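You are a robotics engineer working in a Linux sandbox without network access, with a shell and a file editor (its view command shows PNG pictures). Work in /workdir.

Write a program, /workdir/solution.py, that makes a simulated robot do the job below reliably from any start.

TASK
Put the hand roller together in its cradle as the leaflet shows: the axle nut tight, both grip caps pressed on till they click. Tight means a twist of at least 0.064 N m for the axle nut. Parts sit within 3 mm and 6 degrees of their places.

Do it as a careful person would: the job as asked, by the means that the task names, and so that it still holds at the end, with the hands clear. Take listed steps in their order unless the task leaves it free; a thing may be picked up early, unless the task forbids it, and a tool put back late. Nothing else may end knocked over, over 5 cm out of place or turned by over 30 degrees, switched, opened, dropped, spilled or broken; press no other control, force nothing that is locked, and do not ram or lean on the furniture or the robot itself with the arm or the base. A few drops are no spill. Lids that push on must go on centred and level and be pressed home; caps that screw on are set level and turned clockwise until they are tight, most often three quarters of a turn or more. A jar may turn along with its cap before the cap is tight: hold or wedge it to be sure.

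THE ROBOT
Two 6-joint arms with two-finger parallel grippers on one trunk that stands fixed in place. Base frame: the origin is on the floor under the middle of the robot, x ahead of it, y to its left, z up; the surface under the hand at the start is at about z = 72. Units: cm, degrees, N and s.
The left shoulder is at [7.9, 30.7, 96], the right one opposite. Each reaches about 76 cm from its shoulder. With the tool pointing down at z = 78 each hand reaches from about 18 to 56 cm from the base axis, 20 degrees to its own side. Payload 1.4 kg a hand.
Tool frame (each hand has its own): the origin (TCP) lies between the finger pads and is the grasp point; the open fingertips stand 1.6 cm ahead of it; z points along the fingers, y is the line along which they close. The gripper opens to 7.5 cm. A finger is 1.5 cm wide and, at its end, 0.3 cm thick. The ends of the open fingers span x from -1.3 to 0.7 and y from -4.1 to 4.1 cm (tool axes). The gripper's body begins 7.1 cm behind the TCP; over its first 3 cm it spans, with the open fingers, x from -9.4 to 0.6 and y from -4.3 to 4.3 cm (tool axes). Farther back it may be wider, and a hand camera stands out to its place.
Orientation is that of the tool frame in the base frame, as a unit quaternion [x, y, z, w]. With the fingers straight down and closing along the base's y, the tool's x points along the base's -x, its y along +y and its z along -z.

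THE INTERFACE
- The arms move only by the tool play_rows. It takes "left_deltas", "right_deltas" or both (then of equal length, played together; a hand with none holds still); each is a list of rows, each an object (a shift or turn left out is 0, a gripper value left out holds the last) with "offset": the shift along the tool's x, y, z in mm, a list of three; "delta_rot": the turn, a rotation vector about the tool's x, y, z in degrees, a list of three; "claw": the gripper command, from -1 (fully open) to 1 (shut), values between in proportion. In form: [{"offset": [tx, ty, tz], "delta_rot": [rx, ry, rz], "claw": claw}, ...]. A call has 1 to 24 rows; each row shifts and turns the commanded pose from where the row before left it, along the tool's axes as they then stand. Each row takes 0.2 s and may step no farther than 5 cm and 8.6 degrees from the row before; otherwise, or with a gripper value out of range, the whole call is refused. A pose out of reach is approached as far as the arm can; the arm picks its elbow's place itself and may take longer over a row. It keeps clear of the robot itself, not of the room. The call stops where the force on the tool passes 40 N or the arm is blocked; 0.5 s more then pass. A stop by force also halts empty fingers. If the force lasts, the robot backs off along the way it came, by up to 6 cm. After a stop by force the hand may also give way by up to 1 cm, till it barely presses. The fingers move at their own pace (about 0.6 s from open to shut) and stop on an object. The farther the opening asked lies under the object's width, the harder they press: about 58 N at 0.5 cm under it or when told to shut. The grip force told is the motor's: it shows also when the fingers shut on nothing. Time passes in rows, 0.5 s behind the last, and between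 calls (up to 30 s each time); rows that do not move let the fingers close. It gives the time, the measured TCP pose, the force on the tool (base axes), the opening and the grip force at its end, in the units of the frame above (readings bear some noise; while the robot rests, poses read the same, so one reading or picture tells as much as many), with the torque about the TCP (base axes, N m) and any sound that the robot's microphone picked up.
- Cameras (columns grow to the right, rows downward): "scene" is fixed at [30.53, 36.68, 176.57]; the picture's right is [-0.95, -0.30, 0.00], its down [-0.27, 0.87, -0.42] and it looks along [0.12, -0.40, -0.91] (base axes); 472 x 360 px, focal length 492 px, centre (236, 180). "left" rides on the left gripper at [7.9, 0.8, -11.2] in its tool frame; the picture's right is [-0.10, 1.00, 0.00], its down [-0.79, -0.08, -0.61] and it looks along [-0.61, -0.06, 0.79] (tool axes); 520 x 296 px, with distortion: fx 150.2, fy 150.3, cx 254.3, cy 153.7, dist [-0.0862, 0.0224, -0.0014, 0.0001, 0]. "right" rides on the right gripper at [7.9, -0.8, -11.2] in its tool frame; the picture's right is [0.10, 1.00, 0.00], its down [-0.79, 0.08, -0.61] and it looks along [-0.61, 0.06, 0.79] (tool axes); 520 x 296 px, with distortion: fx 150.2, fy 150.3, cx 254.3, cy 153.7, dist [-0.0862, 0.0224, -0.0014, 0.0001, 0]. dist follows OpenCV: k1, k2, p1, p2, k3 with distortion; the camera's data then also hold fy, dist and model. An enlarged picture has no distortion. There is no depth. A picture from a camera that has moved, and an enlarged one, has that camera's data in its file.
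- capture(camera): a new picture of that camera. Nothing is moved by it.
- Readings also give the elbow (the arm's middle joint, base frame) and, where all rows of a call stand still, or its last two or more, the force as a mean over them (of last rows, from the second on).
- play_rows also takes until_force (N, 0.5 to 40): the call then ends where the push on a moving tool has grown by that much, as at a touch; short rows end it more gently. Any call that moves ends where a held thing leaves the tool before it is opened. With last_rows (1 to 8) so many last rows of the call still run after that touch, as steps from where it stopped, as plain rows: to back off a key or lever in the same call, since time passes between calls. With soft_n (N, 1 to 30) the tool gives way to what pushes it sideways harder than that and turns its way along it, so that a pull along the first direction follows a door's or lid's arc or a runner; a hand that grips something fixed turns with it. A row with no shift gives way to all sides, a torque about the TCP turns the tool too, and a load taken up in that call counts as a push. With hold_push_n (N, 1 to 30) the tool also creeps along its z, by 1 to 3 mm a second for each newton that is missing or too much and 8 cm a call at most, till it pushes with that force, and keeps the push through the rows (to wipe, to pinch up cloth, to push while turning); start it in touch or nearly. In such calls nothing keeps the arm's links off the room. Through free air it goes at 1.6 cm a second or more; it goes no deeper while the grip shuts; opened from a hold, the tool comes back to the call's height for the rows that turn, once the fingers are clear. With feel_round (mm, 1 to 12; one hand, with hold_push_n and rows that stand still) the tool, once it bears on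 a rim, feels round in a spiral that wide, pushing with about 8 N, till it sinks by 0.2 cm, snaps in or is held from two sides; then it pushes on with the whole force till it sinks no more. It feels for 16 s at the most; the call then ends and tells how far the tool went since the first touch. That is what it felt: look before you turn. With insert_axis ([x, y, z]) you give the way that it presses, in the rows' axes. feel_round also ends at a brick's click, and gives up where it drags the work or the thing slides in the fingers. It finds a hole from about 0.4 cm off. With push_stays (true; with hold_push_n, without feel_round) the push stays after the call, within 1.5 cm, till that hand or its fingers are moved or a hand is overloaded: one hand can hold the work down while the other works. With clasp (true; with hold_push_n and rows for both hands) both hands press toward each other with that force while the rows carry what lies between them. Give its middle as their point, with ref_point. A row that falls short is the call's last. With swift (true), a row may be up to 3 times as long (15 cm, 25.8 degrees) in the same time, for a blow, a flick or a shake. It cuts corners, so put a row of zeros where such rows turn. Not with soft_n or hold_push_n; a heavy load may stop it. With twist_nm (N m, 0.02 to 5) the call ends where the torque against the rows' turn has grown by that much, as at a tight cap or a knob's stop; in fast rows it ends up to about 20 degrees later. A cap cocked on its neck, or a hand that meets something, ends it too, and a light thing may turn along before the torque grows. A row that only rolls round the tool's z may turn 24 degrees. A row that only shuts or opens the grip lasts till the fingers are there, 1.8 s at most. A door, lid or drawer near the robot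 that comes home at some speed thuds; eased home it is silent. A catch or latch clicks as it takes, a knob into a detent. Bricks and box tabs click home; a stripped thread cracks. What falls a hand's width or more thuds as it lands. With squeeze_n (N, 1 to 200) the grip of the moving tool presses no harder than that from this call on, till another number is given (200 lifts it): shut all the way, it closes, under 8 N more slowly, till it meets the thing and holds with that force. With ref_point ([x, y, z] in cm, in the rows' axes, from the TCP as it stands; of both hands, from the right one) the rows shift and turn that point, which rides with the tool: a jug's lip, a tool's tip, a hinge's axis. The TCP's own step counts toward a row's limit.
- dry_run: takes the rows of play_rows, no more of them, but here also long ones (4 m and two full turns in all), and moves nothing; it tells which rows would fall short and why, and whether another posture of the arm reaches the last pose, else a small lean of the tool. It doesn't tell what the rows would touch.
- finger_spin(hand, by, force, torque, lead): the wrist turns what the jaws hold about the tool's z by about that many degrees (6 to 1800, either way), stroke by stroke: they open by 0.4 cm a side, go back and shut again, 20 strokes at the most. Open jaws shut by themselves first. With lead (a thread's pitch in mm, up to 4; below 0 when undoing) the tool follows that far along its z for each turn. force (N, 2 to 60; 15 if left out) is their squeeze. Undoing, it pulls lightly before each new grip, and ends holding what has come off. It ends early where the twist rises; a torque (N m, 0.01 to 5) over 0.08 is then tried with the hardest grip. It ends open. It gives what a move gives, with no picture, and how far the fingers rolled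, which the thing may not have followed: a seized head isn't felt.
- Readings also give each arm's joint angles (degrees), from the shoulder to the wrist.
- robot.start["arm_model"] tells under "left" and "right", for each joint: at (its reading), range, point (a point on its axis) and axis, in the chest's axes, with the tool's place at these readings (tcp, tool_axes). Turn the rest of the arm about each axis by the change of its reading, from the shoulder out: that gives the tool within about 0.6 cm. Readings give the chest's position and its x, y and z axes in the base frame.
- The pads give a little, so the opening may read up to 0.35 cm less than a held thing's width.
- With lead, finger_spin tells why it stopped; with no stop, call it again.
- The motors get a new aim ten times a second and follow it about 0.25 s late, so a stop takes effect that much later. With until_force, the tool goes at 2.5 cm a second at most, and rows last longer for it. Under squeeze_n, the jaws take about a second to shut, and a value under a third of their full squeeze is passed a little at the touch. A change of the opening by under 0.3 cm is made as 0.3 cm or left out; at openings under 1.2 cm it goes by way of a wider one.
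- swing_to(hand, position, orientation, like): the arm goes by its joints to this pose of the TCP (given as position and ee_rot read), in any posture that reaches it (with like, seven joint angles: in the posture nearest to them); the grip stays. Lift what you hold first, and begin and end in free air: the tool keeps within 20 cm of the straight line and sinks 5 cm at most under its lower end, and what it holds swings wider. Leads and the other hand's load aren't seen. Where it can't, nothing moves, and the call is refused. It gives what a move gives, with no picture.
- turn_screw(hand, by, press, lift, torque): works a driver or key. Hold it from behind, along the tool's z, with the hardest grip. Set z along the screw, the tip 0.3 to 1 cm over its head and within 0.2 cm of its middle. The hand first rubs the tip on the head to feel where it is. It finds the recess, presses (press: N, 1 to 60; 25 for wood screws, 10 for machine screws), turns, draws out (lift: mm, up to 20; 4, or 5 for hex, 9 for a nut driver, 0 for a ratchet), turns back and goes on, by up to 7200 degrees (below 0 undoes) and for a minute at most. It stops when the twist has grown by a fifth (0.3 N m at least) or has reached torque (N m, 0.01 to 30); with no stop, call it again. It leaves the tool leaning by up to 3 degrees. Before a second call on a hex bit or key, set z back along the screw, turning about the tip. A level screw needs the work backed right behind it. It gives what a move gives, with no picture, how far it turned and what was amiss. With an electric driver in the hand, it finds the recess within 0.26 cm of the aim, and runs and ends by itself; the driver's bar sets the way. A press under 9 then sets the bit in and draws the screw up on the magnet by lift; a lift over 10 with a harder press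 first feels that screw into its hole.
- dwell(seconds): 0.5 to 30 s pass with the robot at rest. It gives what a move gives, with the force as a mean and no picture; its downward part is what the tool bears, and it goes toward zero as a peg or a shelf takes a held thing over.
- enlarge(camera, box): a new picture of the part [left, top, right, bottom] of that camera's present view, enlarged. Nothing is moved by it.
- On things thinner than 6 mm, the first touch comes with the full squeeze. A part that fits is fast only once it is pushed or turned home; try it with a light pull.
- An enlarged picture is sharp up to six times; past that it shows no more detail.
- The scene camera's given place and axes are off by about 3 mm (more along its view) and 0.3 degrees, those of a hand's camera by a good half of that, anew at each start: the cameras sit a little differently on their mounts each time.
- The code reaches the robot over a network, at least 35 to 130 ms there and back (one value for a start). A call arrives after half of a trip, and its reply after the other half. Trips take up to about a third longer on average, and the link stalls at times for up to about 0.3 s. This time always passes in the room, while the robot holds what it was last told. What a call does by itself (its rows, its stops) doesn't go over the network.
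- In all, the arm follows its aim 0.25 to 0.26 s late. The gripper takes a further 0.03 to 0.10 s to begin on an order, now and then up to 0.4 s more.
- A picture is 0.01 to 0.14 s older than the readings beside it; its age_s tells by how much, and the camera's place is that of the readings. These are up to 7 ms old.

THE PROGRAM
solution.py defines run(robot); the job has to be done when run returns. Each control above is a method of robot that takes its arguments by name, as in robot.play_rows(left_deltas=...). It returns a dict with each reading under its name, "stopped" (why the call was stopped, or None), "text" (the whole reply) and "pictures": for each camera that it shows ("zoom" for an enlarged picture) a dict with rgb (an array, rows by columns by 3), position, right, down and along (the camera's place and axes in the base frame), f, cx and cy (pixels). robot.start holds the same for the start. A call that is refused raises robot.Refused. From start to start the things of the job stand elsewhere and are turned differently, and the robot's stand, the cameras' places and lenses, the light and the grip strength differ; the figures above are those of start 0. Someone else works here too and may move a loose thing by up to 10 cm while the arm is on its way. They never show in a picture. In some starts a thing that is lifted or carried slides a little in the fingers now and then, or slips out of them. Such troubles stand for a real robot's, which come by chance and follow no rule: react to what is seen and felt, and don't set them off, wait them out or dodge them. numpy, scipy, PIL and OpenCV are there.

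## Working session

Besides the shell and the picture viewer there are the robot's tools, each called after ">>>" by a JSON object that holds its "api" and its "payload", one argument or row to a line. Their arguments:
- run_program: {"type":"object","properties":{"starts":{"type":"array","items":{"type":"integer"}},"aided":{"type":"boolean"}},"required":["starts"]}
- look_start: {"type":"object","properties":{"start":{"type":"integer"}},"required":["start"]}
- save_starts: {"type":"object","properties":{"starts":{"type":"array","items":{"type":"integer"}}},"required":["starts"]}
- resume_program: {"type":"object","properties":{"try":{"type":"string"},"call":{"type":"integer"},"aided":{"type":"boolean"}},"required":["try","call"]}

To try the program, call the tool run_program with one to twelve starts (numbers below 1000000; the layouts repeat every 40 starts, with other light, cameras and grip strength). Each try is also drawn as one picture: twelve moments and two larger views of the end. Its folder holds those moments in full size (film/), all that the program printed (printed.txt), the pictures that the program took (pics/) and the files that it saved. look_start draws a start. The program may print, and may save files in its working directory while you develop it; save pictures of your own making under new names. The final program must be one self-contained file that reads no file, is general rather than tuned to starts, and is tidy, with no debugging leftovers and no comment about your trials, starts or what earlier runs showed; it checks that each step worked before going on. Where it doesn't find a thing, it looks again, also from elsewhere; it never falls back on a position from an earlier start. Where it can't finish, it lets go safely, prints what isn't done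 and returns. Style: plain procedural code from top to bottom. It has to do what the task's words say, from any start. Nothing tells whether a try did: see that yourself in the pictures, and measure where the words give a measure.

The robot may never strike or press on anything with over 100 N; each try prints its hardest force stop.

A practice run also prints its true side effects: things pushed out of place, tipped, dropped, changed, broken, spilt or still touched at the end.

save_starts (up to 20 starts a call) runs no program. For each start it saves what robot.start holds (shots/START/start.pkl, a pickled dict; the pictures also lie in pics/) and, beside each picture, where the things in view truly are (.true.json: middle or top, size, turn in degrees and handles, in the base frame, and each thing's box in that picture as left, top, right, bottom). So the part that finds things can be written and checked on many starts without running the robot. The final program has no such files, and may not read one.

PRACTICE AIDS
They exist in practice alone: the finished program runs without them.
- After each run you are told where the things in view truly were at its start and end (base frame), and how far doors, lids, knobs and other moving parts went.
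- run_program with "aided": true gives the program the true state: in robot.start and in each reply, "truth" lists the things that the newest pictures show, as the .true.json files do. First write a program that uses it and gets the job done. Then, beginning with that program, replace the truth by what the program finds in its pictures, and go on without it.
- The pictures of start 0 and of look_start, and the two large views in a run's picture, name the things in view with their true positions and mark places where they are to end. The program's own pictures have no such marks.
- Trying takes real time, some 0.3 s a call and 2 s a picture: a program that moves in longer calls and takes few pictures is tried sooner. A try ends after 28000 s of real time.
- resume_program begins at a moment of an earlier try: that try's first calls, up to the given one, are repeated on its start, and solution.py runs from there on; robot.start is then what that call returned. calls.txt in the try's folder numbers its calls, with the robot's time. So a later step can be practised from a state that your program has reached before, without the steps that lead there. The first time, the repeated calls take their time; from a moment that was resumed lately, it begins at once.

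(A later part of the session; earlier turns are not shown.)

View /workdir/runs/050_start67/film.png

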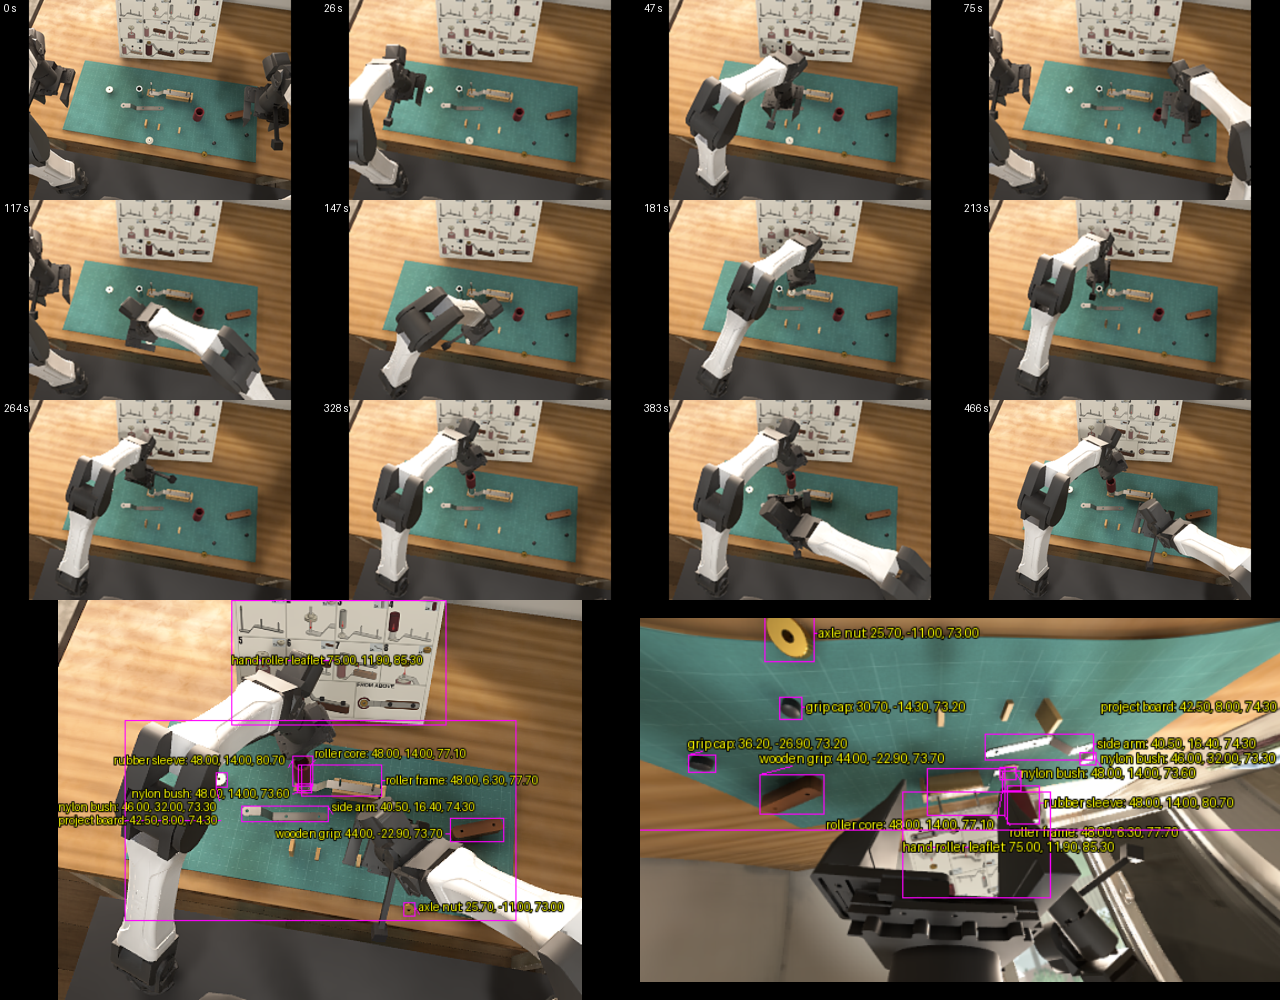

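```bash
cd /workdir; grep -v '^\s*$' runs/050_start67/printed.txt | cut -c1-170 | head -60; cat src/e_move.py
```

```text
  290 closely sleeve 0.90 [ -2.11 -14.54  -0.02] tilt 0.1 yaw 5.3 -> [ -2.11 -14.53   0.  ] tilt 0.0 yaw 5.3
  290 PLAN sleeve True left -0.35 [ 0.27 -0.27 -0.92] [ 0.19 -0.34 -0.92] [5.57 5.96 4.57]
  294 hover sleeve 0.95 [-0.13  0.22  0.18 -0.1  -0.07  0.  ]
  301 at grasp [ 0.33  0.04 -0.17  0.    0.02  0.02] [-7.5  9.4  0.8]
  304 shut 0.66 39.30 [0.  1.6 1.2]
  304 in fingers 0.86 [-4.12 -0.36  0.02 -0.18  0.14 -0.  ] [ 2.78 -1.81  7.16]
  307 hold 1 0.87 [ 0.12  0.04 -0.28] [ 0.05 -0.12 -0.02] 0.66
  311 surprise left 0 [ 0.12 -2.92  1.27 -0.12 -0.05 -0.05]
  312 hold 2 0.86 [-0.02  0.02  0.09] [-0.   -0.06 -0.  ] 0.66
  314    low 10.86 lag 0.00 [-1.05 -4.43] [ 1.8 -1.2 -0.6] 0.66
  314    low 10.35 lag 0.09 [-2.13 -2.62] [ 2.  -0.9  1.3] 0.66
  315    low 9.90 lag 0.24 [-0.71 -2.31] [ 6.9 -1.8  1.7] 0.66
  316    low 9.72 lag 0.26 [-1.09 -1.45] [ 0.2 -1.   1.8] 0.66
  317 lined up [0.2  0.05]
  318    low 9.60 lag -0.25 [ 0.58 -2.  ] [ 1.3 -0.9 -0.3] 0.66
  319    low 9.23 lag 0.00 [ 0.07 -0.66] [-2.3  0.2 -0.5] 0.66
  320    low 8.96 lag 0.00 [ 0.21 -0.24] [-9.5  3.5 -1.8] 0.66
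  320    low 8.95 lag 0.19 [ 1.25 -1.16] [-0.9 -0.2  0.9] 0.66
  321    low 8.73 lag 0.17 [ 0.56 -0.8 ] [-0.1 -0.6  0.2] 0.66
  321 hold 1 0.87 [-0.05  0.05  0.09] [-0.04 -0.12  0.01] 0.66
  322    low 8.15 lag 0.00 [ 0.28 -0.51] [ 0.4 -0.6  0.5] 0.66
  323    low 7.60 lag 0.05 [-0.38 -0.27] [-1.1 -0.9  1.5] 0.66
  324    low 7.51 lag 0.11 [0.15 0.11] [-1.4 -0.8  0.2] 0.66
  331 lined up [0.03 0.09]
  332    low 7.17 lag -0.34 [ 0.27 -0.08] [-2.5  1.5 -0.8] 0.66
  333    low 6.99 lag 0.00 [-0.23 -0.28] [-6.2  2.2 -1.4] 0.66
  334    low 6.97 lag 0.17 [ 0.52 -0.26] [-0.4 -0.5  0.5] 0.66
  334    low 6.93 lag 0.33 [ 0.87 -0.46] [ 0.9 -0.2  1.5] 0.66
  335    low 6.91 lag 0.52 [ 1.13 -0.12] [-0.3 -0.8  5.2] 0.66
  336    low 6.93 lag 0.73 [ 1.18 -0.14] [ 2.8 -1.   3.7] 0.66
  336 hold 1 0.86 [-0.09  0.06  0.07] [-0.05 -0.26  0.01] 0.66
  336 caught at [-0.02 -0.03] [0. 0.] [ 0.12 -0.01  6.93] [ 0.12 -0.01  6.93]
  346 lined up [0.03 0.05]
  347    low 7.17 lag 0.00 [-0.21 -0.14] [ 3.  -0.3  0.1] 0.66
  348    low 6.91 lag 0.00 [-0.69  0.72] [ 2.7 -1.4 -0.4] 0.66
  349    low 6.89 lag 0.18 [0.04 1.41] [-9.9  2.2 -2.9] 0.66
  350    low 6.95 lag 0.45 [0.19 0.36] [ 4.8 -1.5  2.2] 0.66
  350    low 6.92 lag 0.61 [0.27 0.56] [-0.8  0.6  2. ] 0.66
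  351    low 6.91 lag 0.80 [0.45 0.43] [ 1.  -0.7  1.3] 0.66
  351 hold 1 0.87 [-0.18  0.07  0.17] [-0.09 -0.36  0.03] 0.66
  351 caught at [-0.06  0.15] [0.01 0.07] [0.04 0.04 6.91] [0.06 0.12 6.91]
  360 lined up [0.05 0.03]
  361    low 7.26 lag -0.31 [ 0.84 -0.42] [ 0.6 -0.1 -0.1] 0.66
  361    low 7.03 lag 0.00 [ 0.22 -0.06] [-0.2  0.3  0. ] 0.66
  362    low 6.99 lag 0.16 [ 0.45 -0.52] [ 2.1 -0.4  3. ] 0.66
  363    low 6.99 lag 0.36 [ 0.51 -0.6 ] [ 1.9 -0.7  4. ] 0.66
  364    low 6.98 lag 0.55 [ 0.59 -0.64] [ 4.1 -1.6  4.3] 0.66
  365    low 6.97 lag 0.75 [ 0.62 -0.52] [1.  0.3 3.8] 0.66
  365 hold 1 0.87 [-0.2   0.02  0.14] [-0.01 -0.39 -0.  ] 0.66
  365 caught at [ 0.09 -0.02] [ 0.07 -0.01] [ 0.06 -0.05  6.97] [ 0.13 -0.07  6.97]
  380 surprise right 0 [-0.42  1.59 -1.59 -0.35 -0.38  0.38]
  381 watch [array([-0.01, -0.94,  0.35]), array([-0.91, -0.24,  0.34])]
  381 hold 1 0.88 [-0.81  0.82 -0.46] [ 0.19 -0.61 -0.09] 0.66
  392 lined up [0.05 0.02]
  393    low 7.14 lag 0.00 [-0.12  0.37] [ 5.5 -2.4  1.7] 0.66
  394    low 7.07 lag 0.13 [0.3  0.52] [0.4 0.  0. ] 0.66
  395    low 6.97 lag 0.23 [1.09 0.09] [1.3 0.  1.9] 0.66
  396    low 6.98 lag 0.43 [ 1.02 -0.03] [ 1.3 -0.9  2.1] 0.66
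  397    low 6.95 lag 0.61 [1.25 0.16] [ 3.2 -0.7  4.3] 0.66
  397    low 6.94 lag 0.80 [1.25 0.16] [1.2 0.1 3.5] 0.66
# ---------------------------------------------------------------- keeping clear of things

BODY_MIDDLE, BODY_HALF = np.array([0.0, 0.0, 82.2]), np.array([16.9, 43.7, 4.6])
LEAFLET = np.array([-1.0, 0.0, 0.35, 18.5])
ABOVE_LOOSE_THINGS = 8.5


def obstacles(*but):
    return np.concatenate([carry(t["T"], SHAPES[t["kind"]]["skin"]) for name, t in things.items() if name not in but])


def above_ground(points):
    return np.minimum(points[:, 2] - TABLE, np.maximum(points[:, 2], (np.abs(points[:, :2]) - MAT_HALF).max(1))).min()


def off_body(points):
    return (np.abs(points + world["origin"] - BODY_MIDDLE) - BODY_HALF).max(-1)


def free_space(points):
    """How far a set of points stays from the table, the mat, the robot's body and the leaflet."""
    return min(above_ground(points), off_body(points).min(), (points @ LEAFLET[:3]).min() + LEAFLET[3])


def gap_to(solids, T, points, middle, half):
    local = carry(inverse(T), points)
    local = local[(np.abs(local - middle) < half + 3).all(1)]
    return distance_to(solids, local).min() if len(local) else 3.0


def part_gap(kind, T, points):
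    shape = SHAPES[kind]
    return gap_to(shape["solids"], T, points, shape["middle"], np.ptp(shape["corners"], axis=0) / 2)


def hand_gap(T, width, points):
    return min(free_space(carry(T, hand_points(width))),
               gap_to(hand_solids(width), T, points, [0, 0, -9.5], np.array([10, 6, 11.5])))


def body_points(hand):
    """The hand and its load, in the tool's frame."""
    arm = arms[hand]
    load = [carry(arm["hold"], SHAPES[things[arm["held"]]["kind"]]["corners"])] if arm["held"] else []
    return np.concatenate([hand_points(arm["width"])] + load)


def clearance(hand, T, points):
    arm = arms[hand]
    gap = min(hand_gap(T, arm["width"], points), free_space(carry(T, body_points(hand))))
    return min(gap, part_gap(things[arm["held"]]["kind"], T @ arm["hold"], points)) if arm["held"] else gap


# ---------------------------------------------------------------- ways through free air

def raised(hand, T, height):
    """The nearest pose in reach at which hand and load are above a height."""
    rise = max(height - carry(T, body_points(hand))[:, 2].min(), 0)
    return within_limits(hand, joints_for(hand, shifted(T, rise * UP))[0])


def detours(hand, start, goal):
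    if np.linalg.norm((goal - start)[:2, 3]) < 9:
        yield []
    for height in ABOVE_LOOSE_THINGS + np.array([0.5, 2.5, 4.5, 7, 10, 14]):
        ends = [raised(hand, T, height) for T in (start, goal)]
        yield ends
        yield [ends[0], raised(hand, within_limits(hand, np.mean([joints_for(hand, T)[0] for T in ends], 0)), height + 2), ends[1]]
    yield []
    for _ in range(150):
        ends = [shifted(T, world["dice"].uniform([-4, -5, 0], [8, 5, 14])) for T in (start, goal)]
        yield [within_limits(hand, joints_for(hand, T)[0] + world["dice"].normal(0, 0.1, 6)) for T in ends]


def route(hand, goal):
    """A way to a pose that keeps clear of everything known, as readings."""
    points, start, goal = obstacles(arms[hand]["held"]), arms[hand]["read"], read_of(hand, goal)
    ends = [(T, clearance(hand, true_of(hand, T), points) - 0.25) for T in (start, goal)]

    def is_clear(T):
        margin = min([1.5] + [gap + 0.15 * np.linalg.norm((T - end)[:3, 3]) for end, gap in ends])
        return clearance(hand, true_of(hand, T), points) > margin

    for via in detours(hand, start, goal):
        stops, path = [start, *via, goal], []
        for A, B in zip(stops, stops[1:]):
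            leg = sweep(hand, A, B)
            if not all(map(is_clear, leg)):
                break
            path += leg + leg[-1:]
        else:
            return path
    raise Trouble("no free way for the %s hand" % hand)


def travel(hand, goal):
    for other in HANDS:
        if other != hand:
            park(other)
    arms[hand]["parked"] = False
    follow(hand, route(hand, goal))


def approach(hand, goal, width):
    """Travels to a pose and sets the fingers' opening: beforehand, if setting it there could touch something."""
    points = obstacles()
    if hand_gap(goal, (width, arms[hand]["width"]), points) < min(hand_gap(goal, width, points), 1.5) - 0.05:
        open_to(hand, width)
        travel(hand, goal)
    else:
        travel(hand, goal)
        open_to(hand, width)


def follow(hand, path):
    """Runs through readings, slowly where the arm is stretched out and would be set swaying."""
    rows = []
    for A, B in zip([arms[hand]["read"]] + path, path):
        slowness = np.interp(np.degrees(joints_for(hand, B)[0][2]), [40, 65], [3, 1])
        rows += line(A, B, 2.7 / slowness, 7.6 / slowness)
    reply = play(hand, rows)
    if reply["stopped"] or np.linalg.norm((arms[hand]["read"] - path[-1])[:3, 3]) > 3:
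        raise Trouble("the %s hand did not get there (%s)" % (hand, reply["stopped"]))


def park(hand):
    if not arms[hand]["parked"]:
        side = 1 if hand == "left" else -1
        follow(hand, route(hand, pose(np.array([29, 41 * side, 97]) - world["origin"], facing(15 * side))))
        arms[hand]["parked"] = True


# ---------------------------------------------------------------- short, exact moves

def glide(hand, goal):
    """Straight to a pose; eases off and gives up where the aim has run far ahead of the hand sideways."""
    arm, aim = arms[hand], read_of(hand, goal)
    ahead = arm["ahead"]
    if not play(hand, line(arm["read"], aim, 0.8, 4))["stopped"]:
        arm["ahead"] = ahead + (aim - arm["read"])[:3, 3] * [1, 1, 0]
    dbg_ahead(hand)
    if np.linalg.norm(arm["ahead"]) > 2.2:
        play(hand, line(arm["read"], shifted(arm["read"], -arm["ahead"]), 0.8))
        raise Trouble("the %s hand is held back by something" % hand)


def misses(hand, goal, points):
    """How far points of the tool lie from their places, sideways and in height."""
    miss = carry(goal, points) - carry(tool(hand), points)
    return np.linalg.norm(miss[:, :2], axis=1).max(), np.abs(miss[:, 2]).max()


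def nudge(hand, goal, points, gain=0.6, down=0.0):
    """Takes back most of what the soft joints left of the way to a pose, and sinks a little."""
    now = tool(hand)
    pivot = carry(now, points).mean(0)
    glide(hand, shifted(twisted(now, gain * twist_between(now, goal, pivot), pivot), -down * UP))


def settle(hand, goal, points=np.zeros((1, 3)), sideways=0.06, height=0.1, tries=14):
    for _ in range(tries):
        if np.all(np.array(misses(hand, goal, points)) < (sideways, height)):
            return True
        nudge(hand, goal, points)
    return False


def rise(hand, by):
    goal = shifted(tool(hand), by * UP)
    if room_left(hand, read_of(hand, goal)) < 0:
        goal = true_of(hand, within_limits(hand, joints_for(hand, read_of(hand, goal))[0]))
    for _ in range(3):
        glide(hand, goal)
        if goal[2, 3] - tool(hand)[2, 3] < 0.5:
            break


def open_to(hand, width):
    play(hand, [arms[hand]["read"]] * 3, claw=1 - 2 * min(width, 7.5) / 7.5, squeeze_n=200)


def shut(hand, squeeze):
    play(hand, [arms[hand]["read"]] * 6, claw=1, squeeze_n=squeeze)
```

```bash
cd /workdir; cat src/d_shapes.py
```

```text
# ---------------------------------------------------------------- shapes
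# A shape has convex solids (their planes), edges (points and tangents), round
# posts (x, y, radius, bottom, top) and a skin of points for keeping clear of it.

def planes_of(points):
    return np.unique(np.round(ConvexHull(np.array(points, float)).equations, 5), axis=0)


def ring(radius, z, x=0.0, y=0.0, first=0, last=360, n=24):
    angles = np.radians(np.linspace(first, last, n + 1))
    return np.c_[x + radius * np.cos(angles), y + radius * np.sin(angles), np.full(n + 1, z)]


def brick(x, y, z):
    return np.array([(a, b, c) for a in x for b in y for c in z], float)


def drum(radius, bottom, top, x=0.0, y=0.0):
    return np.r_[ring(radius, bottom, x, y), ring(radius, top, x, y)]


def along_lines(lines, spacing):
    points, tangents = [], []
    for corners in lines:
        corners = np.array(corners, float)
        run = np.r_[0, np.cumsum(np.linalg.norm(np.diff(corners, axis=0), axis=1))]
        n = int(np.ceil(run[-1] / spacing)) + 4
        at = [np.stack([np.interp((np.arange(n) + 0.5) * run[-1] / n + d, run, c) for c in corners.T], 1) for d in (-0.03, 0, 0.03)]
        points.append(at[1])
        tangents.append(unit(at[2] - at[0]))
    return np.concatenate(points), np.concatenate(tangents)


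def skin_of(corners, spacing=0.45):
    hull, points = ConvexHull(corners), []
    for a, b, c in corners[hull.simplices]:
        n = int(np.ceil(2 * max(np.linalg.norm(b - a), np.linalg.norm(c - a), np.linalg.norm(c - b)) / spacing))
        i, j = np.triu_indices(n + 1)
        points.append(a + np.outer(i / n, b - a) + np.outer(1 - j / n, c - a))
    points = np.concatenate(points)
    return points[np.unique(np.round(points / spacing), axis=0, return_index=True)[1]]


def make_shape(solids, lines, posts=(), spacing=0.16):
    solids = [np.array(s, float) for s in solids] + [drum(r, z0, z1, x, y) for x, y, r, z0, z1 in posts]
    corners = np.concatenate(solids)
    return dict(solids=[planes_of(s) for s in solids], edges=along_lines(lines, spacing), posts=posts, corners=corners, pieces=solids,
                skin=np.concatenate([skin_of(s) for s in solids]), middle=(corners.min(0) + corners.max(0)) / 2, round=False)


def turned_shape(sections, rims, solids=(), spacing=0.16):
    return dict(make_shape(solids, [ring(r, z, n=72) for r, z in rims], [(0, 0, *s) for s in sections], spacing), round=True)


def grip_shape():
    def outline(z):
        arcs = [ring(0.7, z, x, y, a, a + 90, 6) for x, y, a in ((4.5, 0.6, 0), (-4.5, 0.6, 90), (-4.5, -0.6, 180), (4.5, -0.6, 270))]
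        return np.concatenate(arcs + [arcs[0][:1]])
    holes = [ring(0.3, z, x) for x in (-3.4, 3.4) for z in (0, 2.2)]
    return make_shape([np.r_[outline(0), outline(2.2)]], [outline(0), outline(2.2)] + holes, spacing=0.25)


def strip_shape(head, handle, holes=(), posts=(), tips=()):
    """A cranked steel strip along x with its head at x = 0; head and handle are the heights of its underside."""
    lines, solids = [ring(r, z, x) for x, r, z in tips], []
    for dz in (0, PLATE):
        side = np.array([(0.63, 0.9, head + dz), (2.9, 0.9, head + dz), (5.0, 0.9, handle + dz), (15.6, 0.9, handle + dz)])
        lines += [side, side * [1, -1, 1], ring(1.1, head + dz, 0, 0, 55, 305), ring(0.9, handle + dz, 15.6, 0, -90, 90)]
        lines += [[p, p * [1, -1, 1]] for p in side[1:3]]
        lines += [ring(r, (handle if x else head) + dz, x) for x, r in holes]
    solids += [drum(1.1, head, head + PLATE), brick((0, 2.9), (-0.9, 0.9), (head, head + PLATE)),
               np.r_[brick([2.9], (-0.9, 0.9), (head, head + PLATE)), brick([5.0], (-0.9, 0.9), (handle, handle + PLATE))],
               np.r_[brick([5.0], (-0.9, 0.9), (handle, handle + PLATE)), drum(0.9, handle, handle + PLATE, 15.6)]]
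    return make_shape(solids, lines, posts, spacing=0.25)


def fixtures_shape():
    """The cradle and the three rests that stand on the mat."""
    blocks = [((3.85, 7.15), (-10.25, -0.4), (0, 3.45)), ((4.0, 7.0), (-11.3, -10.55), (0, 3.7)),
              ((3.55, 7.45), (4.7, 7.95), (0, 0.27)), ((-10.3, -7.7), (5.3, 6.1), (0, 4.0)),
              ((-10.3, -7.7), (0.0, 0.8), (0, 0.8)), ((-10.3, -7.7), (-8.4, -7.6), (0, 0.8))]
    return make_shape([brick(*b) for b in blocks], [brick(x, y, z[1:])[[0, 1, 3, 2, 0]] for x, y, z in blocks])


PLATE, CRANK, PIN_AT = 0.3, 3.1, (7.8, 14.6)
AXLE_TOP, PIN_TOP = 10.2, 6.8
SHAPES = dict(
    bush=turned_shape([(1.5, 0, 0.7), (0.8, 0.7, 1.35)], [(1.5, 0), (1.5, 0.7), (0.8, 0.7), (0.7, 1.5), (0.345, 0), (0.345, 1.5)],
                      [drum(0.7, 1.35, 1.5)]),
    core=turned_shape([(1.25, 0, 7)], [(r, z) for r in (1.25, 0.85) for z in (0, 7)]),
    sleeve=turned_shape([(1.88, 0, 7)], [(r, z) for r in (1.87, 1.38) for z in (0, 7)], spacing=0.2),
    nut=turned_shape([(1.1, 0, 1)], [(r, z) for r in (1.08, 0.31) for z in (0, 1)], spacing=0.12),
    cap=turned_shape([(0.7, 0, 1.0)], [(0.7, 0), (0.7, 1.0), (0.25, 0)], [drum(0.4, 1.0, 1.2)], spacing=0.1),
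    grip=grip_shape(),
    arm=strip_shape(CRANK, 0, holes=[(0, 0.35)] + [(x, 0.3) for x in PIN_AT]),
    frame=strip_shape(0, CRANK, tips=[(0, 0.2, AXLE_TOP)] + [(x, 0.13, PIN_TOP) for x in PIN_AT],
                      posts=[(0, 0, 0.3, *z) for z in ((PLATE, 8.8), (8.8, AXLE_TOP - 0.15))]
                      + [(x, 0, 0.25, *z) for x in PIN_AT for z in ((3.4, 5.9), (5.9, PIN_TOP - 0.3))]),
    fixtures=fixtures_shape())


def resting(kind, R):
    """The pose, turned so, of a part that rests on the mat with its middle over the origin."""
    shape = SHAPES[kind]
    return pose(-R @ shape["middle"] * [1, 1, 0] - (shape["corners"] @ R[2]).min() * UP, R)


def stances(kind, *turns):
    return [resting(kind, turn(axis, degrees)) for axis, degrees in turns]


STANCES = dict(
    bush=stances("bush", ("x", 0), ("x", 180), ("x", 135)), core=stances("core", ("x", 0), ("x", 90)),
    sleeve=stances("sleeve", ("x", 0), ("x", 90)), nut=stances("nut", ("x", 0), ("x", 90)),
    cap=stances("cap", ("x", 0), ("x", 180), ("x", 90)), grip=stances("grip", ("x", 0), ("x", 90)),
    arm=stances("arm", ("x", 0), ("x", 86.3), ("x", -86.3)) + [resting("arm", turn("y", 10.2) @ turn("x", 180))])

FINGER = [np.r_[brick((-0.65, 0.55), (0, 0.17), [1.6]), brick([0.55], (0, 0.72), [-1.2]), brick([-3.85], (0, 0.5), [-1.2])],
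          np.r_[brick([0.55], (0, 0.72), [-1.2]), brick([-3.85], (0, 0.5), [-1.2]), brick([-9.4], (0, 1.2), [-4.4]),
                brick((-9.4, 0.55), (0, 2.35), (-5.3, -7.1))]]
PALM = [brick((-9.4, 0.6), (-5, 5), (-10, -6.3)), brick((-7.6, -1.2), (-3.2, 3.2), (-21, -10)),
        brick((-1.2, 7), (-1.4, 1.4), (-13.5, -11.3)), brick((6, 10.5), (-2.8, 2.8), (-14.5, -9.6))]
FINGER_PLANES, PALM_PLANES = [planes_of(s) for s in FINGER], [planes_of(s) for s in PALM]
PALM_POINTS = np.concatenate(PALM + [skin_of(s, 3.5) for s in PALM])
SHAPES["hand"] = make_shape([np.r_[s + [0, 0.4, 0], s * [1, -1, 1] - [0, 0.4, 0]] for s in FINGER]
                            + [brick((-12, 13), (-7.5, 7.5), (-35, -6.3))], [FINGER[0]])


def hand_points(width):
    finger = np.concatenate(FINGER) + [0, np.max(width) / 2, 0]
    return np.concatenate([finger, finger * [1, -1, 1], PALM_POINTS])


def hand_solids(width):
    """The hand at an opening, or all that its fingers sweep between two openings."""
    finger = [p - np.outer(np.outer(p[:, 1], width).max(1), [0, 0, 0, 0.5]) for p in FINGER_PLANES]
    return finger + [p * [1, -1, 1, 1] for p in finger] + PALM_PLANES


def distance_to(solids, points):
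    """Roughly how far points lie outside the solids."""
    return np.min([(points @ p[:, :3].T + p[:, 3]).max(-1) for p in solids], 0)


def hidden_by(solids, T, points, eye, grow):
    """Which points the solids, standing at T and grown a little, hide from the eye."""
    points, eye = carry(inverse(T), points), carry(inverse(T), eye)
    hidden = np.zeros(len(points), bool)
    for planes in solids:
        a = points @ planes[:, :3].T + planes[:, 3] - grow
        slope = planes[:, :3] @ eye + planes[:, 3] - grow - a
        t = -a / np.where(np.abs(slope) < 1e-9, 1e-9, slope)
        hidden |= np.maximum(np.where(slope < 0, t, -9).max(1), 0) < np.minimum(np.where(slope >= 0, t, 9).min(1), 1)
    return hidden


def unhidden(view, points, others):
    eye = view["T"][:3, 3]
    seen = in_picture(view, points) & ~hidden_by(hand_solids(view["width"])[:5], view["tool"], points, eye, 0.07)
    for kind, T in others:
        if seen.any():
            seen[seen] = ~hidden_by(SHAPES[kind]["solids"], T, points[seen], eye, 0.03)
    return seen


def own_edges(shape, eye):
    """The edges and outlines of a shape that face an eye given in its own frame."""
    points, tangents = [shape["edges"][0]], [shape["edges"][1]]
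    for x, y, radius, bottom, top in shape["posts"]:
        towards = eye[:2] - [x, y]
        half = np.arccos(min(radius / max(np.linalg.norm(towards), 1e-6), 1))
        z = np.linspace(bottom + 0.08, top - 0.08, int(min((top - bottom) / 0.12, 24)) + 2)
        for angle in np.arctan2(towards[1], towards[0]) + np.array([-half, half]):
            points.append(np.c_[0 * z + x + radius * np.cos(angle), 0 * z + y + radius * np.sin(angle), z])
            tangents.append(np.tile(UP, (len(z), 1)))
    points, tangents = np.concatenate(points), np.concatenate(tangents)
    facing_eye = ~hidden_by(shape["solids"], np.eye(4), points, eye, -0.02)
    return points[facing_eye], tangents[facing_eye]


# ---------------------------------------------------------------- fitting shapes to pictures

def light_of(view):
    """The picture in units of light, in which a blurred edge stays in its place."""
    if "light" not in view:
        view["light"] = cv2.GaussianBlur((view["rgb"].astype(np.float32) / 255) ** 2.2, (0, 0), 0.7)
    return view["light"]


def shown_edges(view, shape, T, others):
    """Edge points in the shape's frame that the view shows, with their normals in the picture."""
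    points, tangents = own_edges(shape, carry(inverse(T), view["T"][:3, 3]))
    seen = unhidden(view, carry(T, points), others) if "width" in view else in_picture(view, carry(T, points))
    points, tangents = points[seen], tangents[seen]
    along = np.einsum("nij,nj->ni", pixel_motion(view, carry(T, points)), tangents @ T[:3, :3].T)
    return points, unit(along[:, ::-1] * [-1, 1])


def edge_profiles(view, pixels, normals, reach):
    """The step in light and the contrast across each point, every half pixel."""
    offsets = np.arange(-np.ceil(reach) - 1.5, np.ceil(reach) + 1.6, 0.5)
    across = pixels[:, None] + offsets[:, None] * normals[:, None]
    sideways = normals[:, None, ::-1] * [-1, 1]
    light = sum(sample(light_of(view), across + s * sideways) for s in (-1.5, 0, 1.5)) / 3
    return offsets[2:-2], *[np.linalg.norm(c[:, 4:] - c[:, :-4], axis=2) for c in (light, np.log(light ** 0.45 + 0.1))]


def edge_marks(view, shape, T, others, reach):
    points, normals = shown_edges(view, shape, T, others)
    if len(points) < 5:
        return None
    pixels = project(view, carry(T, points))
    offsets, step, contrast = edge_profiles(view, pixels, normals, reach)
    a, b, c, contrast = step[:, :-2], step[:, 1:-1], step[:, 2:], contrast[:, 1:-1]
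    liking = np.where((b >= a) & (b > c), np.sqrt(np.minimum(contrast, 0.6)) * np.exp(-(offsets[1:-1] / reach) ** 2), 0)
    n, k = np.arange(len(points)), liking.argmax(1)
    a, b, c = a[n, k], b[n, k], c[n, k]
    shift = offsets[1:-1][k] + 0.25 * (a - c) / np.minimum(a - 2 * b + c, -1e-9)
    weight = np.clip((contrast[n, k] - 0.06) / 0.2, 0, 1) * (liking[n, k] > 0)
    return points, normals, pixels + normals * np.clip(shift, -50, 50)[:, None], weight


def fit_shape(views, shape, T, spread, others=(), reach=0.2, expected=None):
    """Pose that lays a shape's edges on the pictures, the share of edges found, and the covariance.

    spread is the covariance of a twist about the shape's middle, round the expected pose."""
    expected = T if expected is None else expected
    prior, share, H = np.linalg.inv(spread), 0.0, np.zeros((6, 6))
    for stage in (1.0, 0.55, 0.3, 0.0):
        sets = []
        for view in views:
            pixels_per_cm = view["f"] / max(depth_of(view, carry(T, shape["middle"])), 5)
            window = max(stage * reach * pixels_per_cm, 1.8)
            marks = edge_marks(view, shape, T, others, window)
            sets += [] if marks is None else [(view, window, *marks)]
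        if not sets:
            break
        for k in range(3):
            pivot, H, b, hits = carry(T, shape["middle"]), np.zeros((6, 6)), np.zeros(6), []
            for view, window, points, normals, found, weight in sets:
                placed = carry(T, points)
                miss = np.sum((found - project(view, placed)) * normals, 1)
                g = np.einsum("ni,nij->nj", normals, pixel_motion(view, placed))
                A = np.c_[g, np.cross(placed - pivot, g)]
                w = weight / (1 + (miss / max(window / (1.5 + k), 1.0)) ** 2) ** 2 / 0.5 ** 2 * min(1, 30 / len(points))
                H, b = H + A.T @ (A * w[:, None]), b + A.T @ (w * miss)
                hits.append((weight > 0.15) & (np.abs(miss) < 1.2))
            T = twisted(T, np.linalg.solve(H + prior, b - prior @ twist_between(expected, T, pivot)), pivot)
            share = np.concatenate(hits).mean()
    return T, share, np.linalg.inv(H + prior)


def spread_of(shift, degrees, axes=np.eye(3)):
    """Covariance of a twist with these deviations along and about the given axes."""
    R = np.kron(np.eye(2), axes)
    return R @ np.diag(np.r_[np.ones(3) * shift, np.ones(3) * np.radians(degrees)] ** 2) @ R.T


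def calibrate_mount(hand):
    """Finds where the camera truly sits on the hand from the outline of the half-open fingers."""
    view = snap(hand, 3.2, carry(tool(hand), [0, 0, 0.5]))
    y = view.pop("width") / 2 + 0.04
    lines = [[(-2.55, y, -0.24), (-0.6, y, 1.46), (0.45, y, 1.46)], [(0.6, y, 1.46), (0.6, y + 0.17, 1.46)],
             [(0.6, y + 0.17, 1.41), (0.6, y + 0.66, -1.04)]]
    tips = dict(solids=[], posts=(), middle=np.zeros(3),
                edges=along_lines([np.array(line) * [1, side, 1] for line in lines for side in (1, -1)], 0.12))
    T, share, _ = fit_shape([view], tips, view["tool"], spread_of(0.15, 0.001), reach=0.3)
    if share > 0.6:
        arms[hand]["mount"] = inverse(T) @ view["T"]
    return share > 0.6
```

```bash
cd /workdir; cat src/g_look.py src/g_search.py
```

```text
# ---------------------------------------------------------------- looking at things

GAZE = 20.0


def middle_of(name):
    return carry(things[name]["T"], SHAPES[things[name]["kind"]]["middle"])


def others_than(*names):
    return [(t["kind"], t["T"]) for name, t in things.items() if name not in names]


def close_up(hand, points):
    """An enlarged picture that just takes in the points."""
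    arm = arms[hand]
    lens = dict(T=tool(hand) @ arm["mount"], f=arm["lens"][0], centre=arm["lens"][1])
    pixels = project(lens, points)
    zoom = np.clip(np.min(arm["size"] / (np.ptp(pixels, axis=0) + 14)), 1.3, 6)
    return snap(hand, zoom, lens["T"][:3, 3] + 15 * rays(lens, (pixels.min(0) + pixels.max(0)) / 2))


def corners_of(name):
    return carry(things[name]["T"], SHAPES[things[name]["kind"]]["corners"])


def viewpoints(hand, target, distance, points):
    """Tool poses from which the camera sees the points, with how good each is."""
    eye, cloud, options = arms[hand]["mount"][:3, 3], obstacles(), []
    ray = turn("y", -GAZE) @ UP
    for azimuth in range(-165, 166, 15):
        for pitch in (-10, 0, 12, 25, 38, 50, 62):
            R = facing(azimuth, pitch)
            T = pose(target - R @ (eye + distance * ray), R)
            room = room_at(hand, T)
            if room > 0.8 and hand_gap(T, 7.5, cloud) > 2:
                hidden = hidden_by(hand_solids(7.5)[:5], T, points, carry(T, eye), 0.5)
                hidden |= off_body(np.linspace(carry(T, eye), points, 20)).min(0) < 0.8
                for kind, place in others_than():
                    hidden |= hidden_by(SHAPES[kind]["solids"], place, points, carry(T, eye), -0.1)
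                roll = abs(joints_for(hand, T)[0][5])
                options.append((min(room, 3) - 10 * hidden.mean() - 0.04 * abs(pitch - 18) - 0.5 * roll, azimuth, T))
    return options


def two_views(*subjects, distance=21):
    """A wide picture and a close one of each set of points, from each of two sides."""
    points = np.concatenate([s[np.linspace(0, len(s) - 1, 16).astype(int)] for s in subjects])
    target, pairs = (points.min(0) + points.max(0)) / 2, []
    for farther in (0, 5, 10):
        for hand in [] if pairs else HANDS:
            options = viewpoints(hand, target, distance + farther, points)
            pairs += [(a[0] + b[0] + 0.12 * min(b[1] - a[1], 75) + 3 * (not arms[hand]["parked"]), hand, a[2], b[2])
                      for a in options for b in options if 0 < b[1] - a[1] <= 90]
    if not pairs:
        raise Trouble("no place to look from")
    _, hand, *poses = max(pairs, key=lambda pair: pair[0])
    views = []
    for T in sorted(poses, key=lambda T: angle_between(T[:3, 0], tool(hand)[:3, 0])):
        travel(hand, T)
        if arms[hand]["width"] < 7:
            open_to(hand, 7.5)
        views += [look(hand, 1.6, target)] + [close_up(hand, subject) for subject in subjects]
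    return views


def refit(name, views, shift, degrees, reach=0.2, axes=None):
    """Pose of a thing from pictures, the share of its edges found, and the covariance."""
    kind, T = things[name]["kind"], things[name]["T"]
    spread = spread_of(shift, degrees, np.eye(3) if axes is None else axes)
    if SHAPES[kind]["round"]:
        level = np.eye(6) - np.outer(np.r_[0, 0, 0, T[:3, 2]], np.r_[0, 0, 0, T[:3, 2]]) * 0.999
        spread = level @ spread @ level
    return fit_shape(views, SHAPES[kind], T, spread, others_than(name, "fixtures"), reach)


# ---------------------------------------------------------------- finding the mat

CRADLED = pose([5.5, 6.0, 0.0], turn("z", -90))


def sight_from(hand, place, pitch):
    """The camera's pose by the mat's grid in a close picture and its outline in a wide one, and where that puts the mat."""
    goal = within_limits(hand, joints_for(hand, read_of(hand, pose(place, facing(0, pitch))))[0])
    follow(hand, sweep(hand, arms[hand]["read"], goal) + [goal])
    if not arms[hand]["calibrated"]:
        open_to(hand, 4.5)
        arms[hand]["calibrated"] = calibrate_mount(hand)
        open_to(hand, 7.5)
    wide = snap(hand, 1.25, carry(tool(hand), [0, 0, 12.0]))
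    on_mat = np.argwhere(wide["inner"])[:, ::-1]
    if len(on_mat) < 1500:
        return None
    view = snap(hand, 2.2, on_plane(wide, np.median(on_mat, 0)[None], 0)[0])
    rough = grid_search(view, 8.8)
    if rough is None:
        return None
    middle = np.r_[mat_middle(wide, rough), 0]
    fit = grid_fit(view, shifted(rough, -middle), spread_of(1.0, 2.0))
    dbg_keep(view, 'sight')
    middle = middle - twist_between(view["T"], rough, view["tool"][:3, 3])[:3] * [1, 1, 0]
    return fit and dict(view=view, fit=fit, middle=middle, read=arms[hand]["read"])


def first_sights(hand):
    """Looks for the mat, then from over its own end of it, until two sights agree."""
    side, sights = 1 if hand == "left" else -1, []
    arms[hand]["parked"] = False
    for x, y, height in ((38, 22, 20), (42, 14, 17), (34, 26, 17), (46, 24, 19), (40, 30, 15), (36, 18, 22)) * 2:
        place = np.array([x, y * side, height], float)
        if sights:
            place = np.minimum(sights[-1]["middle"] + [x - 50, (22 + y / 3) * side, height - 2], [44, 99, 18])
        sight = sight_from(hand, place, 10 if sights else 0)
        dbg('sight', hand, place, sight and sight["middle"])
        for earlier in sights if sight else []:
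            if np.linalg.norm(sight["middle"] - earlier["middle"]) < 1.3:
                return earlier, sight
        sights += [sight] if sight else []
    raise Trouble("the mat cannot be seen")


def find_mat():
    things.update(frame=dict(kind="frame", T=CRADLED), fixtures=dict(kind="fixtures", T=np.eye(4)))
    sights = first_sights("left") + first_sights("right")
    middle = np.mean([sight["middle"] for sight in sights], 0)
    world["origin"] = world["origin"] + middle
    for sight in sights:
        hand = sight["view"]["hand"]
        fade_rest(hand, 20)
        arms[hand]["read"] = shifted(sight["read"], -middle)
        learn_from(dict(hand=hand, tool=tool(hand), T=tool(hand) @ arms[hand]["mount"]), sight["fit"])
    dbg('boot', world["origin"])


def overview(shift):
    """Pictures from high above spots all over the mat, shifted along it, the nearer hand taking each."""
    views = []
    spots = [(x, y + shift) for k, y in enumerate(range(35, -36, -14)) for x in ((3, -14), (-14, 3))[k % 2]]
    for hand in sorted(HANDS, key=lambda hand: arms[hand]["parked"]):
        for x, y in spots:
            if (y + world["origin"][1] > 0) != (hand == "left"):
                continue
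            target, options = np.array([x, y, 0.0]), []
            for pitch in range(-12, 40, 6):
                for azimuth in range(-45, 46, 15):
                    for distance in (28, 32):
                        R = facing(azimuth, pitch)
                        T = pose(target - R @ (arms[hand]["mount"][:3, 3] + distance * turn("y", -12) @ UP), R)
                        points = carry(T, hand_points(7.5))
                        if room_at(hand, T) > 1.5 and points[:, 2].min() > 12 and free_space(points) > 2:
                            options.append((abs(pitch + 3) + 0.2 * abs(azimuth) + distance, len(options), T))
            if options:
                travel(hand, min(options)[2])
                views.append(look(hand, 2.1, target))
                dbg_keep(views[-1], 'survey')
    return views
# ---------------------------------------------------------------- finding the parts
# The pictures' edges are laid on level planes, where the outline of each kind of part is
# sought in each stance and direction.  The best matches are then fitted and compared.

CELL, LEVEL, WAYS = 0.2, 0.25, 12
FIELD_CORNER, FIELD_SIZE = np.array([-33.0, -55.0]), (305, 550)
BUSHES = ("lower bush", "upper bush")
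TINTS = dict(sleeve=((-1.1, 1.05, -0.1), (0.45, 0.3, 0.15)), core=((-0.2, 0.25, 0.05), (0.5, 0.35, 0.2)),
             grip=((-0.45, 0.8, 0.28), (0.4, 0.17, 0.14)), arm=((-0.1, 0.42, 0.03), (0.8, 0.17, 0.17)),
             bush=((0.35, 0.4, 0.0), (0.4, 0.15, 0.14)), nut=((-0.35, 0.62, 0.65), (0.55, 0.25, 0.27)),
             cap=((-0.85, 0.38, 0.0), (0.45, 0.2, 0.15)))


def edge_layers(view, known):
    """The picture's unexplained edges as they fall on the mat's plane round the camera, a layer for each direction."""
    eye = view["T"][:3, 3]
    pixels = project(view, np.dstack([*np.mgrid[-260:260, -260:260] * 0.1, np.zeros((520, 520))]) + eye * [1, 1, 0])
    fingers = [(finger + [0, view["width"] / 2, 0]) * [1, side, 1] for finger in FINGER for side in (1, -1)]
    solids = [carry(view["tool"], finger) for finger in fingers] + [carry(T, s) for kind, T in known for s in SHAPES[kind]["pieces"]]
    free = np.ones(view["teal"].shape, np.uint8)
    for solid in solids:
        cv2.fillConvexPoly(free, cv2.convexHull(project(view, solid).astype(np.int32)), 0)
    shown = sample(cv2.erode(free, np.ones((7, 7), np.uint8), borderValue=0).astype(np.float32), pixels)
    gx, gy = np.gradient(sample(np.log(light_of(view) ** 0.45 + 0.1), pixels), axis=(0, 1))
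    twice = np.sum(gy * gy - gx * gx, 2) - 2j * np.sum(gx * gy, 2)
    strength = np.clip((np.sqrt(np.abs(twice)) - 0.02) / 0.045, 0, 1) * shown * (1 - sample(view["inner"], pixels))
    lengthwise = np.maximum(-np.cos(np.angle(twice)), 0) ** 2
    long_lines = np.clip(3 * (strength * lengthwise).sum(1) / (shown.sum(1) + 100) - 0.6, 0, 1)
    strength *= 1 - cv2.dilate(long_lines[:, None], np.ones((3, 1), np.uint8)) * lengthwise
    turned = (np.angle(twice)[None] - 2 * np.pi * np.arange(WAYS)[:, None, None] / WAYS).astype(np.float32)
    return eye, shown, np.uint8(255 * strength * np.maximum(np.cos(turned), 0) ** 3)


def edge_field(layers, level, way):
    """How clearly the views agree on an edge at a height and in a direction, cell by cell."""
    total, count = 0, 0.7
    for eye, shown, strengths in layers:
        scale = 10 * eye[2] / (eye[2] - level * LEVEL)
        x, y = (FIELD_CORNER - eye[:2]) * scale + 260
        M = np.array([[scale * CELL, 0, y], [0, scale * CELL, x]])
        seen, strength = (cv2.warpAffine(image, M, FIELD_SIZE[::-1], flags=cv2.INTER_LINEAR | cv2.WARP_INVERSE_MAP)
                          for image in (shown, strengths[way]))
        total, count = total + np.float32(strength), count + seen
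    return np.uint8(total / count)


def outline_matches(layers, fields, kind, T):
    """How well the outline of a part turned and raised as T matches, shifted to each cell."""
    points, tangents = own_edges(SHAPES[kind], carry(inverse(T), 100 * UP))
    points, tangents = carry(T, points), tangents @ T[:3, :3].T
    level = np.nonzero(np.abs(tangents[:, 2]) < 0.8)[0]
    level = level[::len(level) // 70 + 1]
    ways = np.arctan2(tangents[level, 1], tangents[level, 0]) * WAYS / np.pi
    score = np.zeros((FIELD_SIZE[0] - 100, FIELD_SIZE[1] - 100), np.uint16)
    for i, j, z, way in np.rint(np.c_[points[level] / [CELL, CELL, LEVEL] + [50, 50, 0], ways]).astype(int).tolist():
        key = (z, way % WAYS)
        if key not in fields:
            fields[key] = edge_field(layers, *key)
        score += fields[key][i:i + score.shape[0], j:j + score.shape[1]]
    return score / np.float32(len(level))


def grounded(kind, stance):
    return [shifted(stance, z * UP) for z in (TABLE, 0) + (0.7, 1.4) * (kind == "arm")]


def perches(kind):
    """Groups of tilts and heights at which a part may lean on something, or lie on top of it."""
    groups, axis = [], "x" if SHAPES[kind]["round"] else "y"
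    for stance in STANCES[kind]:
        tilted = {pitch: resting(kind, turn(axis, pitch) @ stance[:3, :3]) for pitch in range(-48, 49, 4)}
        groups += [list(tilted.values())]
        groups += [[shifted(tilted[pitch], z * UP) for z in np.arange(0.5, 6.1, 0.5)] for pitch in (0, -8, 8)]
    return groups


def likely_poses(layers, fields, kind, stances, count):
    """The best matches for a kind of part in these stances."""
    upright = SHAPES[kind]["round"] and all(abs(stance[2, 2]) > 0.99 for stance in stances)
    length = np.ptp(SHAPES[kind]["corners"], axis=0).max()
    yaws = [0] if upright else np.arange(0, 360 if kind in ("arm", "bush", "cap") else 180, min(50 / length, 20))
    poses = [pose(R=turn("z", yaw)) @ stance for yaw in yaws for stance in stances]
    best, which = np.float32(0), np.int16(0)
    for k, T in enumerate(poses):
        score = outline_matches(layers, fields, kind, T)
        best, which = np.maximum(best, score), np.where(score > best, np.int16(k), which)
    peaks = np.argwhere(best == cv2.dilate(best, np.ones((9, 9), np.uint8)))
    peaks = peaks[np.argsort(-best[tuple(peaks.T)])[:count]]
    return [shifted(poses[which[tuple(peak)]], np.r_[FIELD_CORNER + CELL * (peak + 50), 0]) for peak in peaks]


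def tint_of(views, kind, T, known):
    """The colour of a part's upper side against the mat's: brightness, redness and yellowness, as logarithms."""
    shape, colours = SHAPES[kind], []
    points = carry(T, shape["skin"] + 0.15 * unit(shape["middle"] - shape["skin"]))
    for view in views:
        seen = unhidden(view, points, known)
        if seen.sum() > 10 and view["inner"].sum() > 2000:
            mat = np.median(view["rgb"][view["inner"] > 0], 0)
            colours.append(np.log((sample(view["rgb"], project(view, points[seen])[None])[0] + 10.0) / (mat + 10)))
    red, green, blue = np.concatenate(colours).T if colours else np.zeros((3, 1))
    return np.median([green, red - green, green - blue], 1)


def support_gap(kind, T, known):
    """How far a part would hang in the air, or below zero, lie inside the mat or something else."""
    points = carry(T, np.r_[SHAPES[kind]["corners"], SHAPES[kind]["skin"]])
    return min([above_ground(points)] + [part_gap(other, place, points) for other, place in known])


def hole_on_top(views, T):
    """Whether the upper end of a standing cap shows its dark hole."""
    top = carry(T, [0, 0, 1.1 * (T[2, 2] > 0)])
    shades = [[np.median(sample(light_of(view), project(view, top + ring(radius, 0))[None])) for radius in (0.08, 0.5)]
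              for view in views]
    return 2 * sum(inner < 0.35 * outer for inner, outer in shades) > len(shades)


def weigh_up(views, kind, T, known):
    """A rough pose fitted to the pictures, and before it, how well edges, colour and support bear it out."""
    views = [view for view in views if in_picture(view, carry(T, SHAPES[kind]["corners"])).mean() > 0.3]
    for reach in (0.45, 0.25):
        T, share, _ = fit_shape(views, SHAPES[kind], T, spread_of(0.35, 8), known, reach)
    usual, play = TINTS[kind]
    middle = SHAPES[kind]["middle"]
    if any(other == kind and np.linalg.norm(carry(T, middle) - carry(place, middle)) < 1.1 for other, place in known):
        return 0.0, T
    strange = np.maximum(np.abs(tint_of(views, kind, T, known) - usual) / play - 1, 0).sum()
    if kind == "arm" and abs(T[2, 1]) > 0.95:
        strange = 0  # upright steel mirrors the mat
    if kind == "cap" and abs(T[2, 2]) > 0.8:
        strange += hole_on_top(views, T) == (T[2, 2] > 0)
    return share - 0.3 * strange - 0.6 * max(abs(support_gap(kind, T, known)) - 0.12, 0), T


def best_of(matches):
    return max(matches, key=lambda match: match[0])


def polish(views, kind, match, known, rounds):
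    """Tries poses close to a match for as long as it is not convincing."""
    for _ in range(rounds):
        if match[0] > 0.85:
            break
        sway = np.radians(12 if SHAPES[kind]["round"] else 5)
        T = twisted(match[1], world["dice"].normal(0, [0.15] * 3 + [sway] * 3), carry(match[1], SHAPES[kind]["middle"]))
        match = best_of([match, weigh_up(views, kind, T, known)])
    return match


def better_match(views, kind, match, guesses):
    known = others_than()
    found = best_of([(-1.0, np.eye(4))] + [weigh_up(views, kind, T, known) for T in guesses])
    return best_of([match, polish(views, kind, found, known, 8 * (0.35 < found[0] < 0.75))])


def search(views, names, wanted=None):
    """Finds these parts anew in the pictures, the wanted one also off the ground; those that are not seen are forgotten."""
    for name in names:
        things.pop(name, None)
    views = [view for view in views if view["fixed"]]
    layers, fields = [edge_layers(view, others_than()) for view in views], {}
    for name in sorted(names, key=lambda name: list(TINTS).index(STEPS[name]["kind"])) if views else []:
        kind, match, supports = STEPS[name]["kind"], (-1.0, np.eye(4)), obstacles()
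        for stance in sorted(STANCES[kind], key=lambda T: tilt_between(kind, T, STEPS[name]["seat"]) > 45):
            if match[0] < 0.75:
                guesses = likely_poses(layers, fields, kind, grounded(kind, stance), 6 if SHAPES[kind]["round"] else 3)
                match = better_match(views, kind, match, guesses)
        for group in perches(kind) if name == wanted and match[0] < 0.65 else []:
            if match[0] < 0.75:
                guesses = [T for T in likely_poses(layers, fields, kind, group, 60) if abs(part_gap(kind, T, supports)) < 0.6]
                match = better_match(views, kind, match, guesses[:4])
        dbg('search', name, match[0], show(match[1]))
        if match[0] > 0.55:
            things[name] = dict(kind=kind, T=match[1])
    if all(name in things and name in names for name in BUSHES) and things[BUSHES[0]]["T"][2, 2] < things[BUSHES[1]]["T"][2, 2]:
        things[BUSHES[0]], things[BUSHES[1]] = things[BUSHES[1]], things[BUSHES[0]]


def levelled(kind, T):
    """A pose made exact where the part plainly rests on the mat or the table in one of its stances."""
    for stance in STANCES[kind]:
        for turned in GRASPS[kind]["turns"]:
            up = (T @ turned)[:3, :3] @ stance[2, :3]
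            if angle_between(up, UP) < (5 if SHAPES[kind]["round"] else 1.5):
                flat = twisted(T, np.r_[0, 0, 0, np.cross(up, UP)], carry(T, SHAPES[kind]["middle"]))
                gap = above_ground(carry(flat, SHAPES[kind]["corners"]))
                return shifted(flat, -gap * UP) if abs(gap) < 0.15 else T
    return T


def look_closely(name):
    """Takes a loose part's exact pose from two sides; where it is not there, gives the wide pictures taken."""
    kind, known, middle = things[name]["kind"], others_than(name), middle_of(name)
    views = two_views(corners_of(name) + 0.7 * unit(corners_of(name) - middle))
    guesses, ground = [things[name]["T"]], middle * [1, 1, 0] - above_ground(middle[None] * [1, 1, 0]) * UP
    for stance in STANCES[kind] if kind in ("bush", "nut", "cap") else []:
        guesses += [pose(ground, turn("z", yaw)) @ stance for yaw in range(0, 360 if abs(stance[2, 2]) < 0.9 else 1, 30)]
    close = [view for view in views if "fixed" not in view]
    worth, T = polish(close, kind, best_of([weigh_up(close, kind, T, known) for T in guesses]), known, 16)
    dbg('closely', name, worth, show(T), '->', show(levelled(kind, T)))
    for view in close: dbg_keep(view, 'closely', name, T)
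    if worth < 0.56:
        return [view for view in views if "fixed" in view]
    things[name]["T"] = levelled(kind, T)
    return None


def locate(name):
    """Finds a loose part: where it was, else near there, else anywhere, with views from ever new places."""
    for shift in (3, -3, 6, None):
        for _ in range(2):
            if name in things:
                views = look_closely(name)
                if views is None:
                    return
                search(views, [name])
        if shift is not None:
            search(overview(shift), [other for other in STEPS if other not in world["fitted"]], name)
    raise Trouble("the %s is nowhere to be seen" % name)
```

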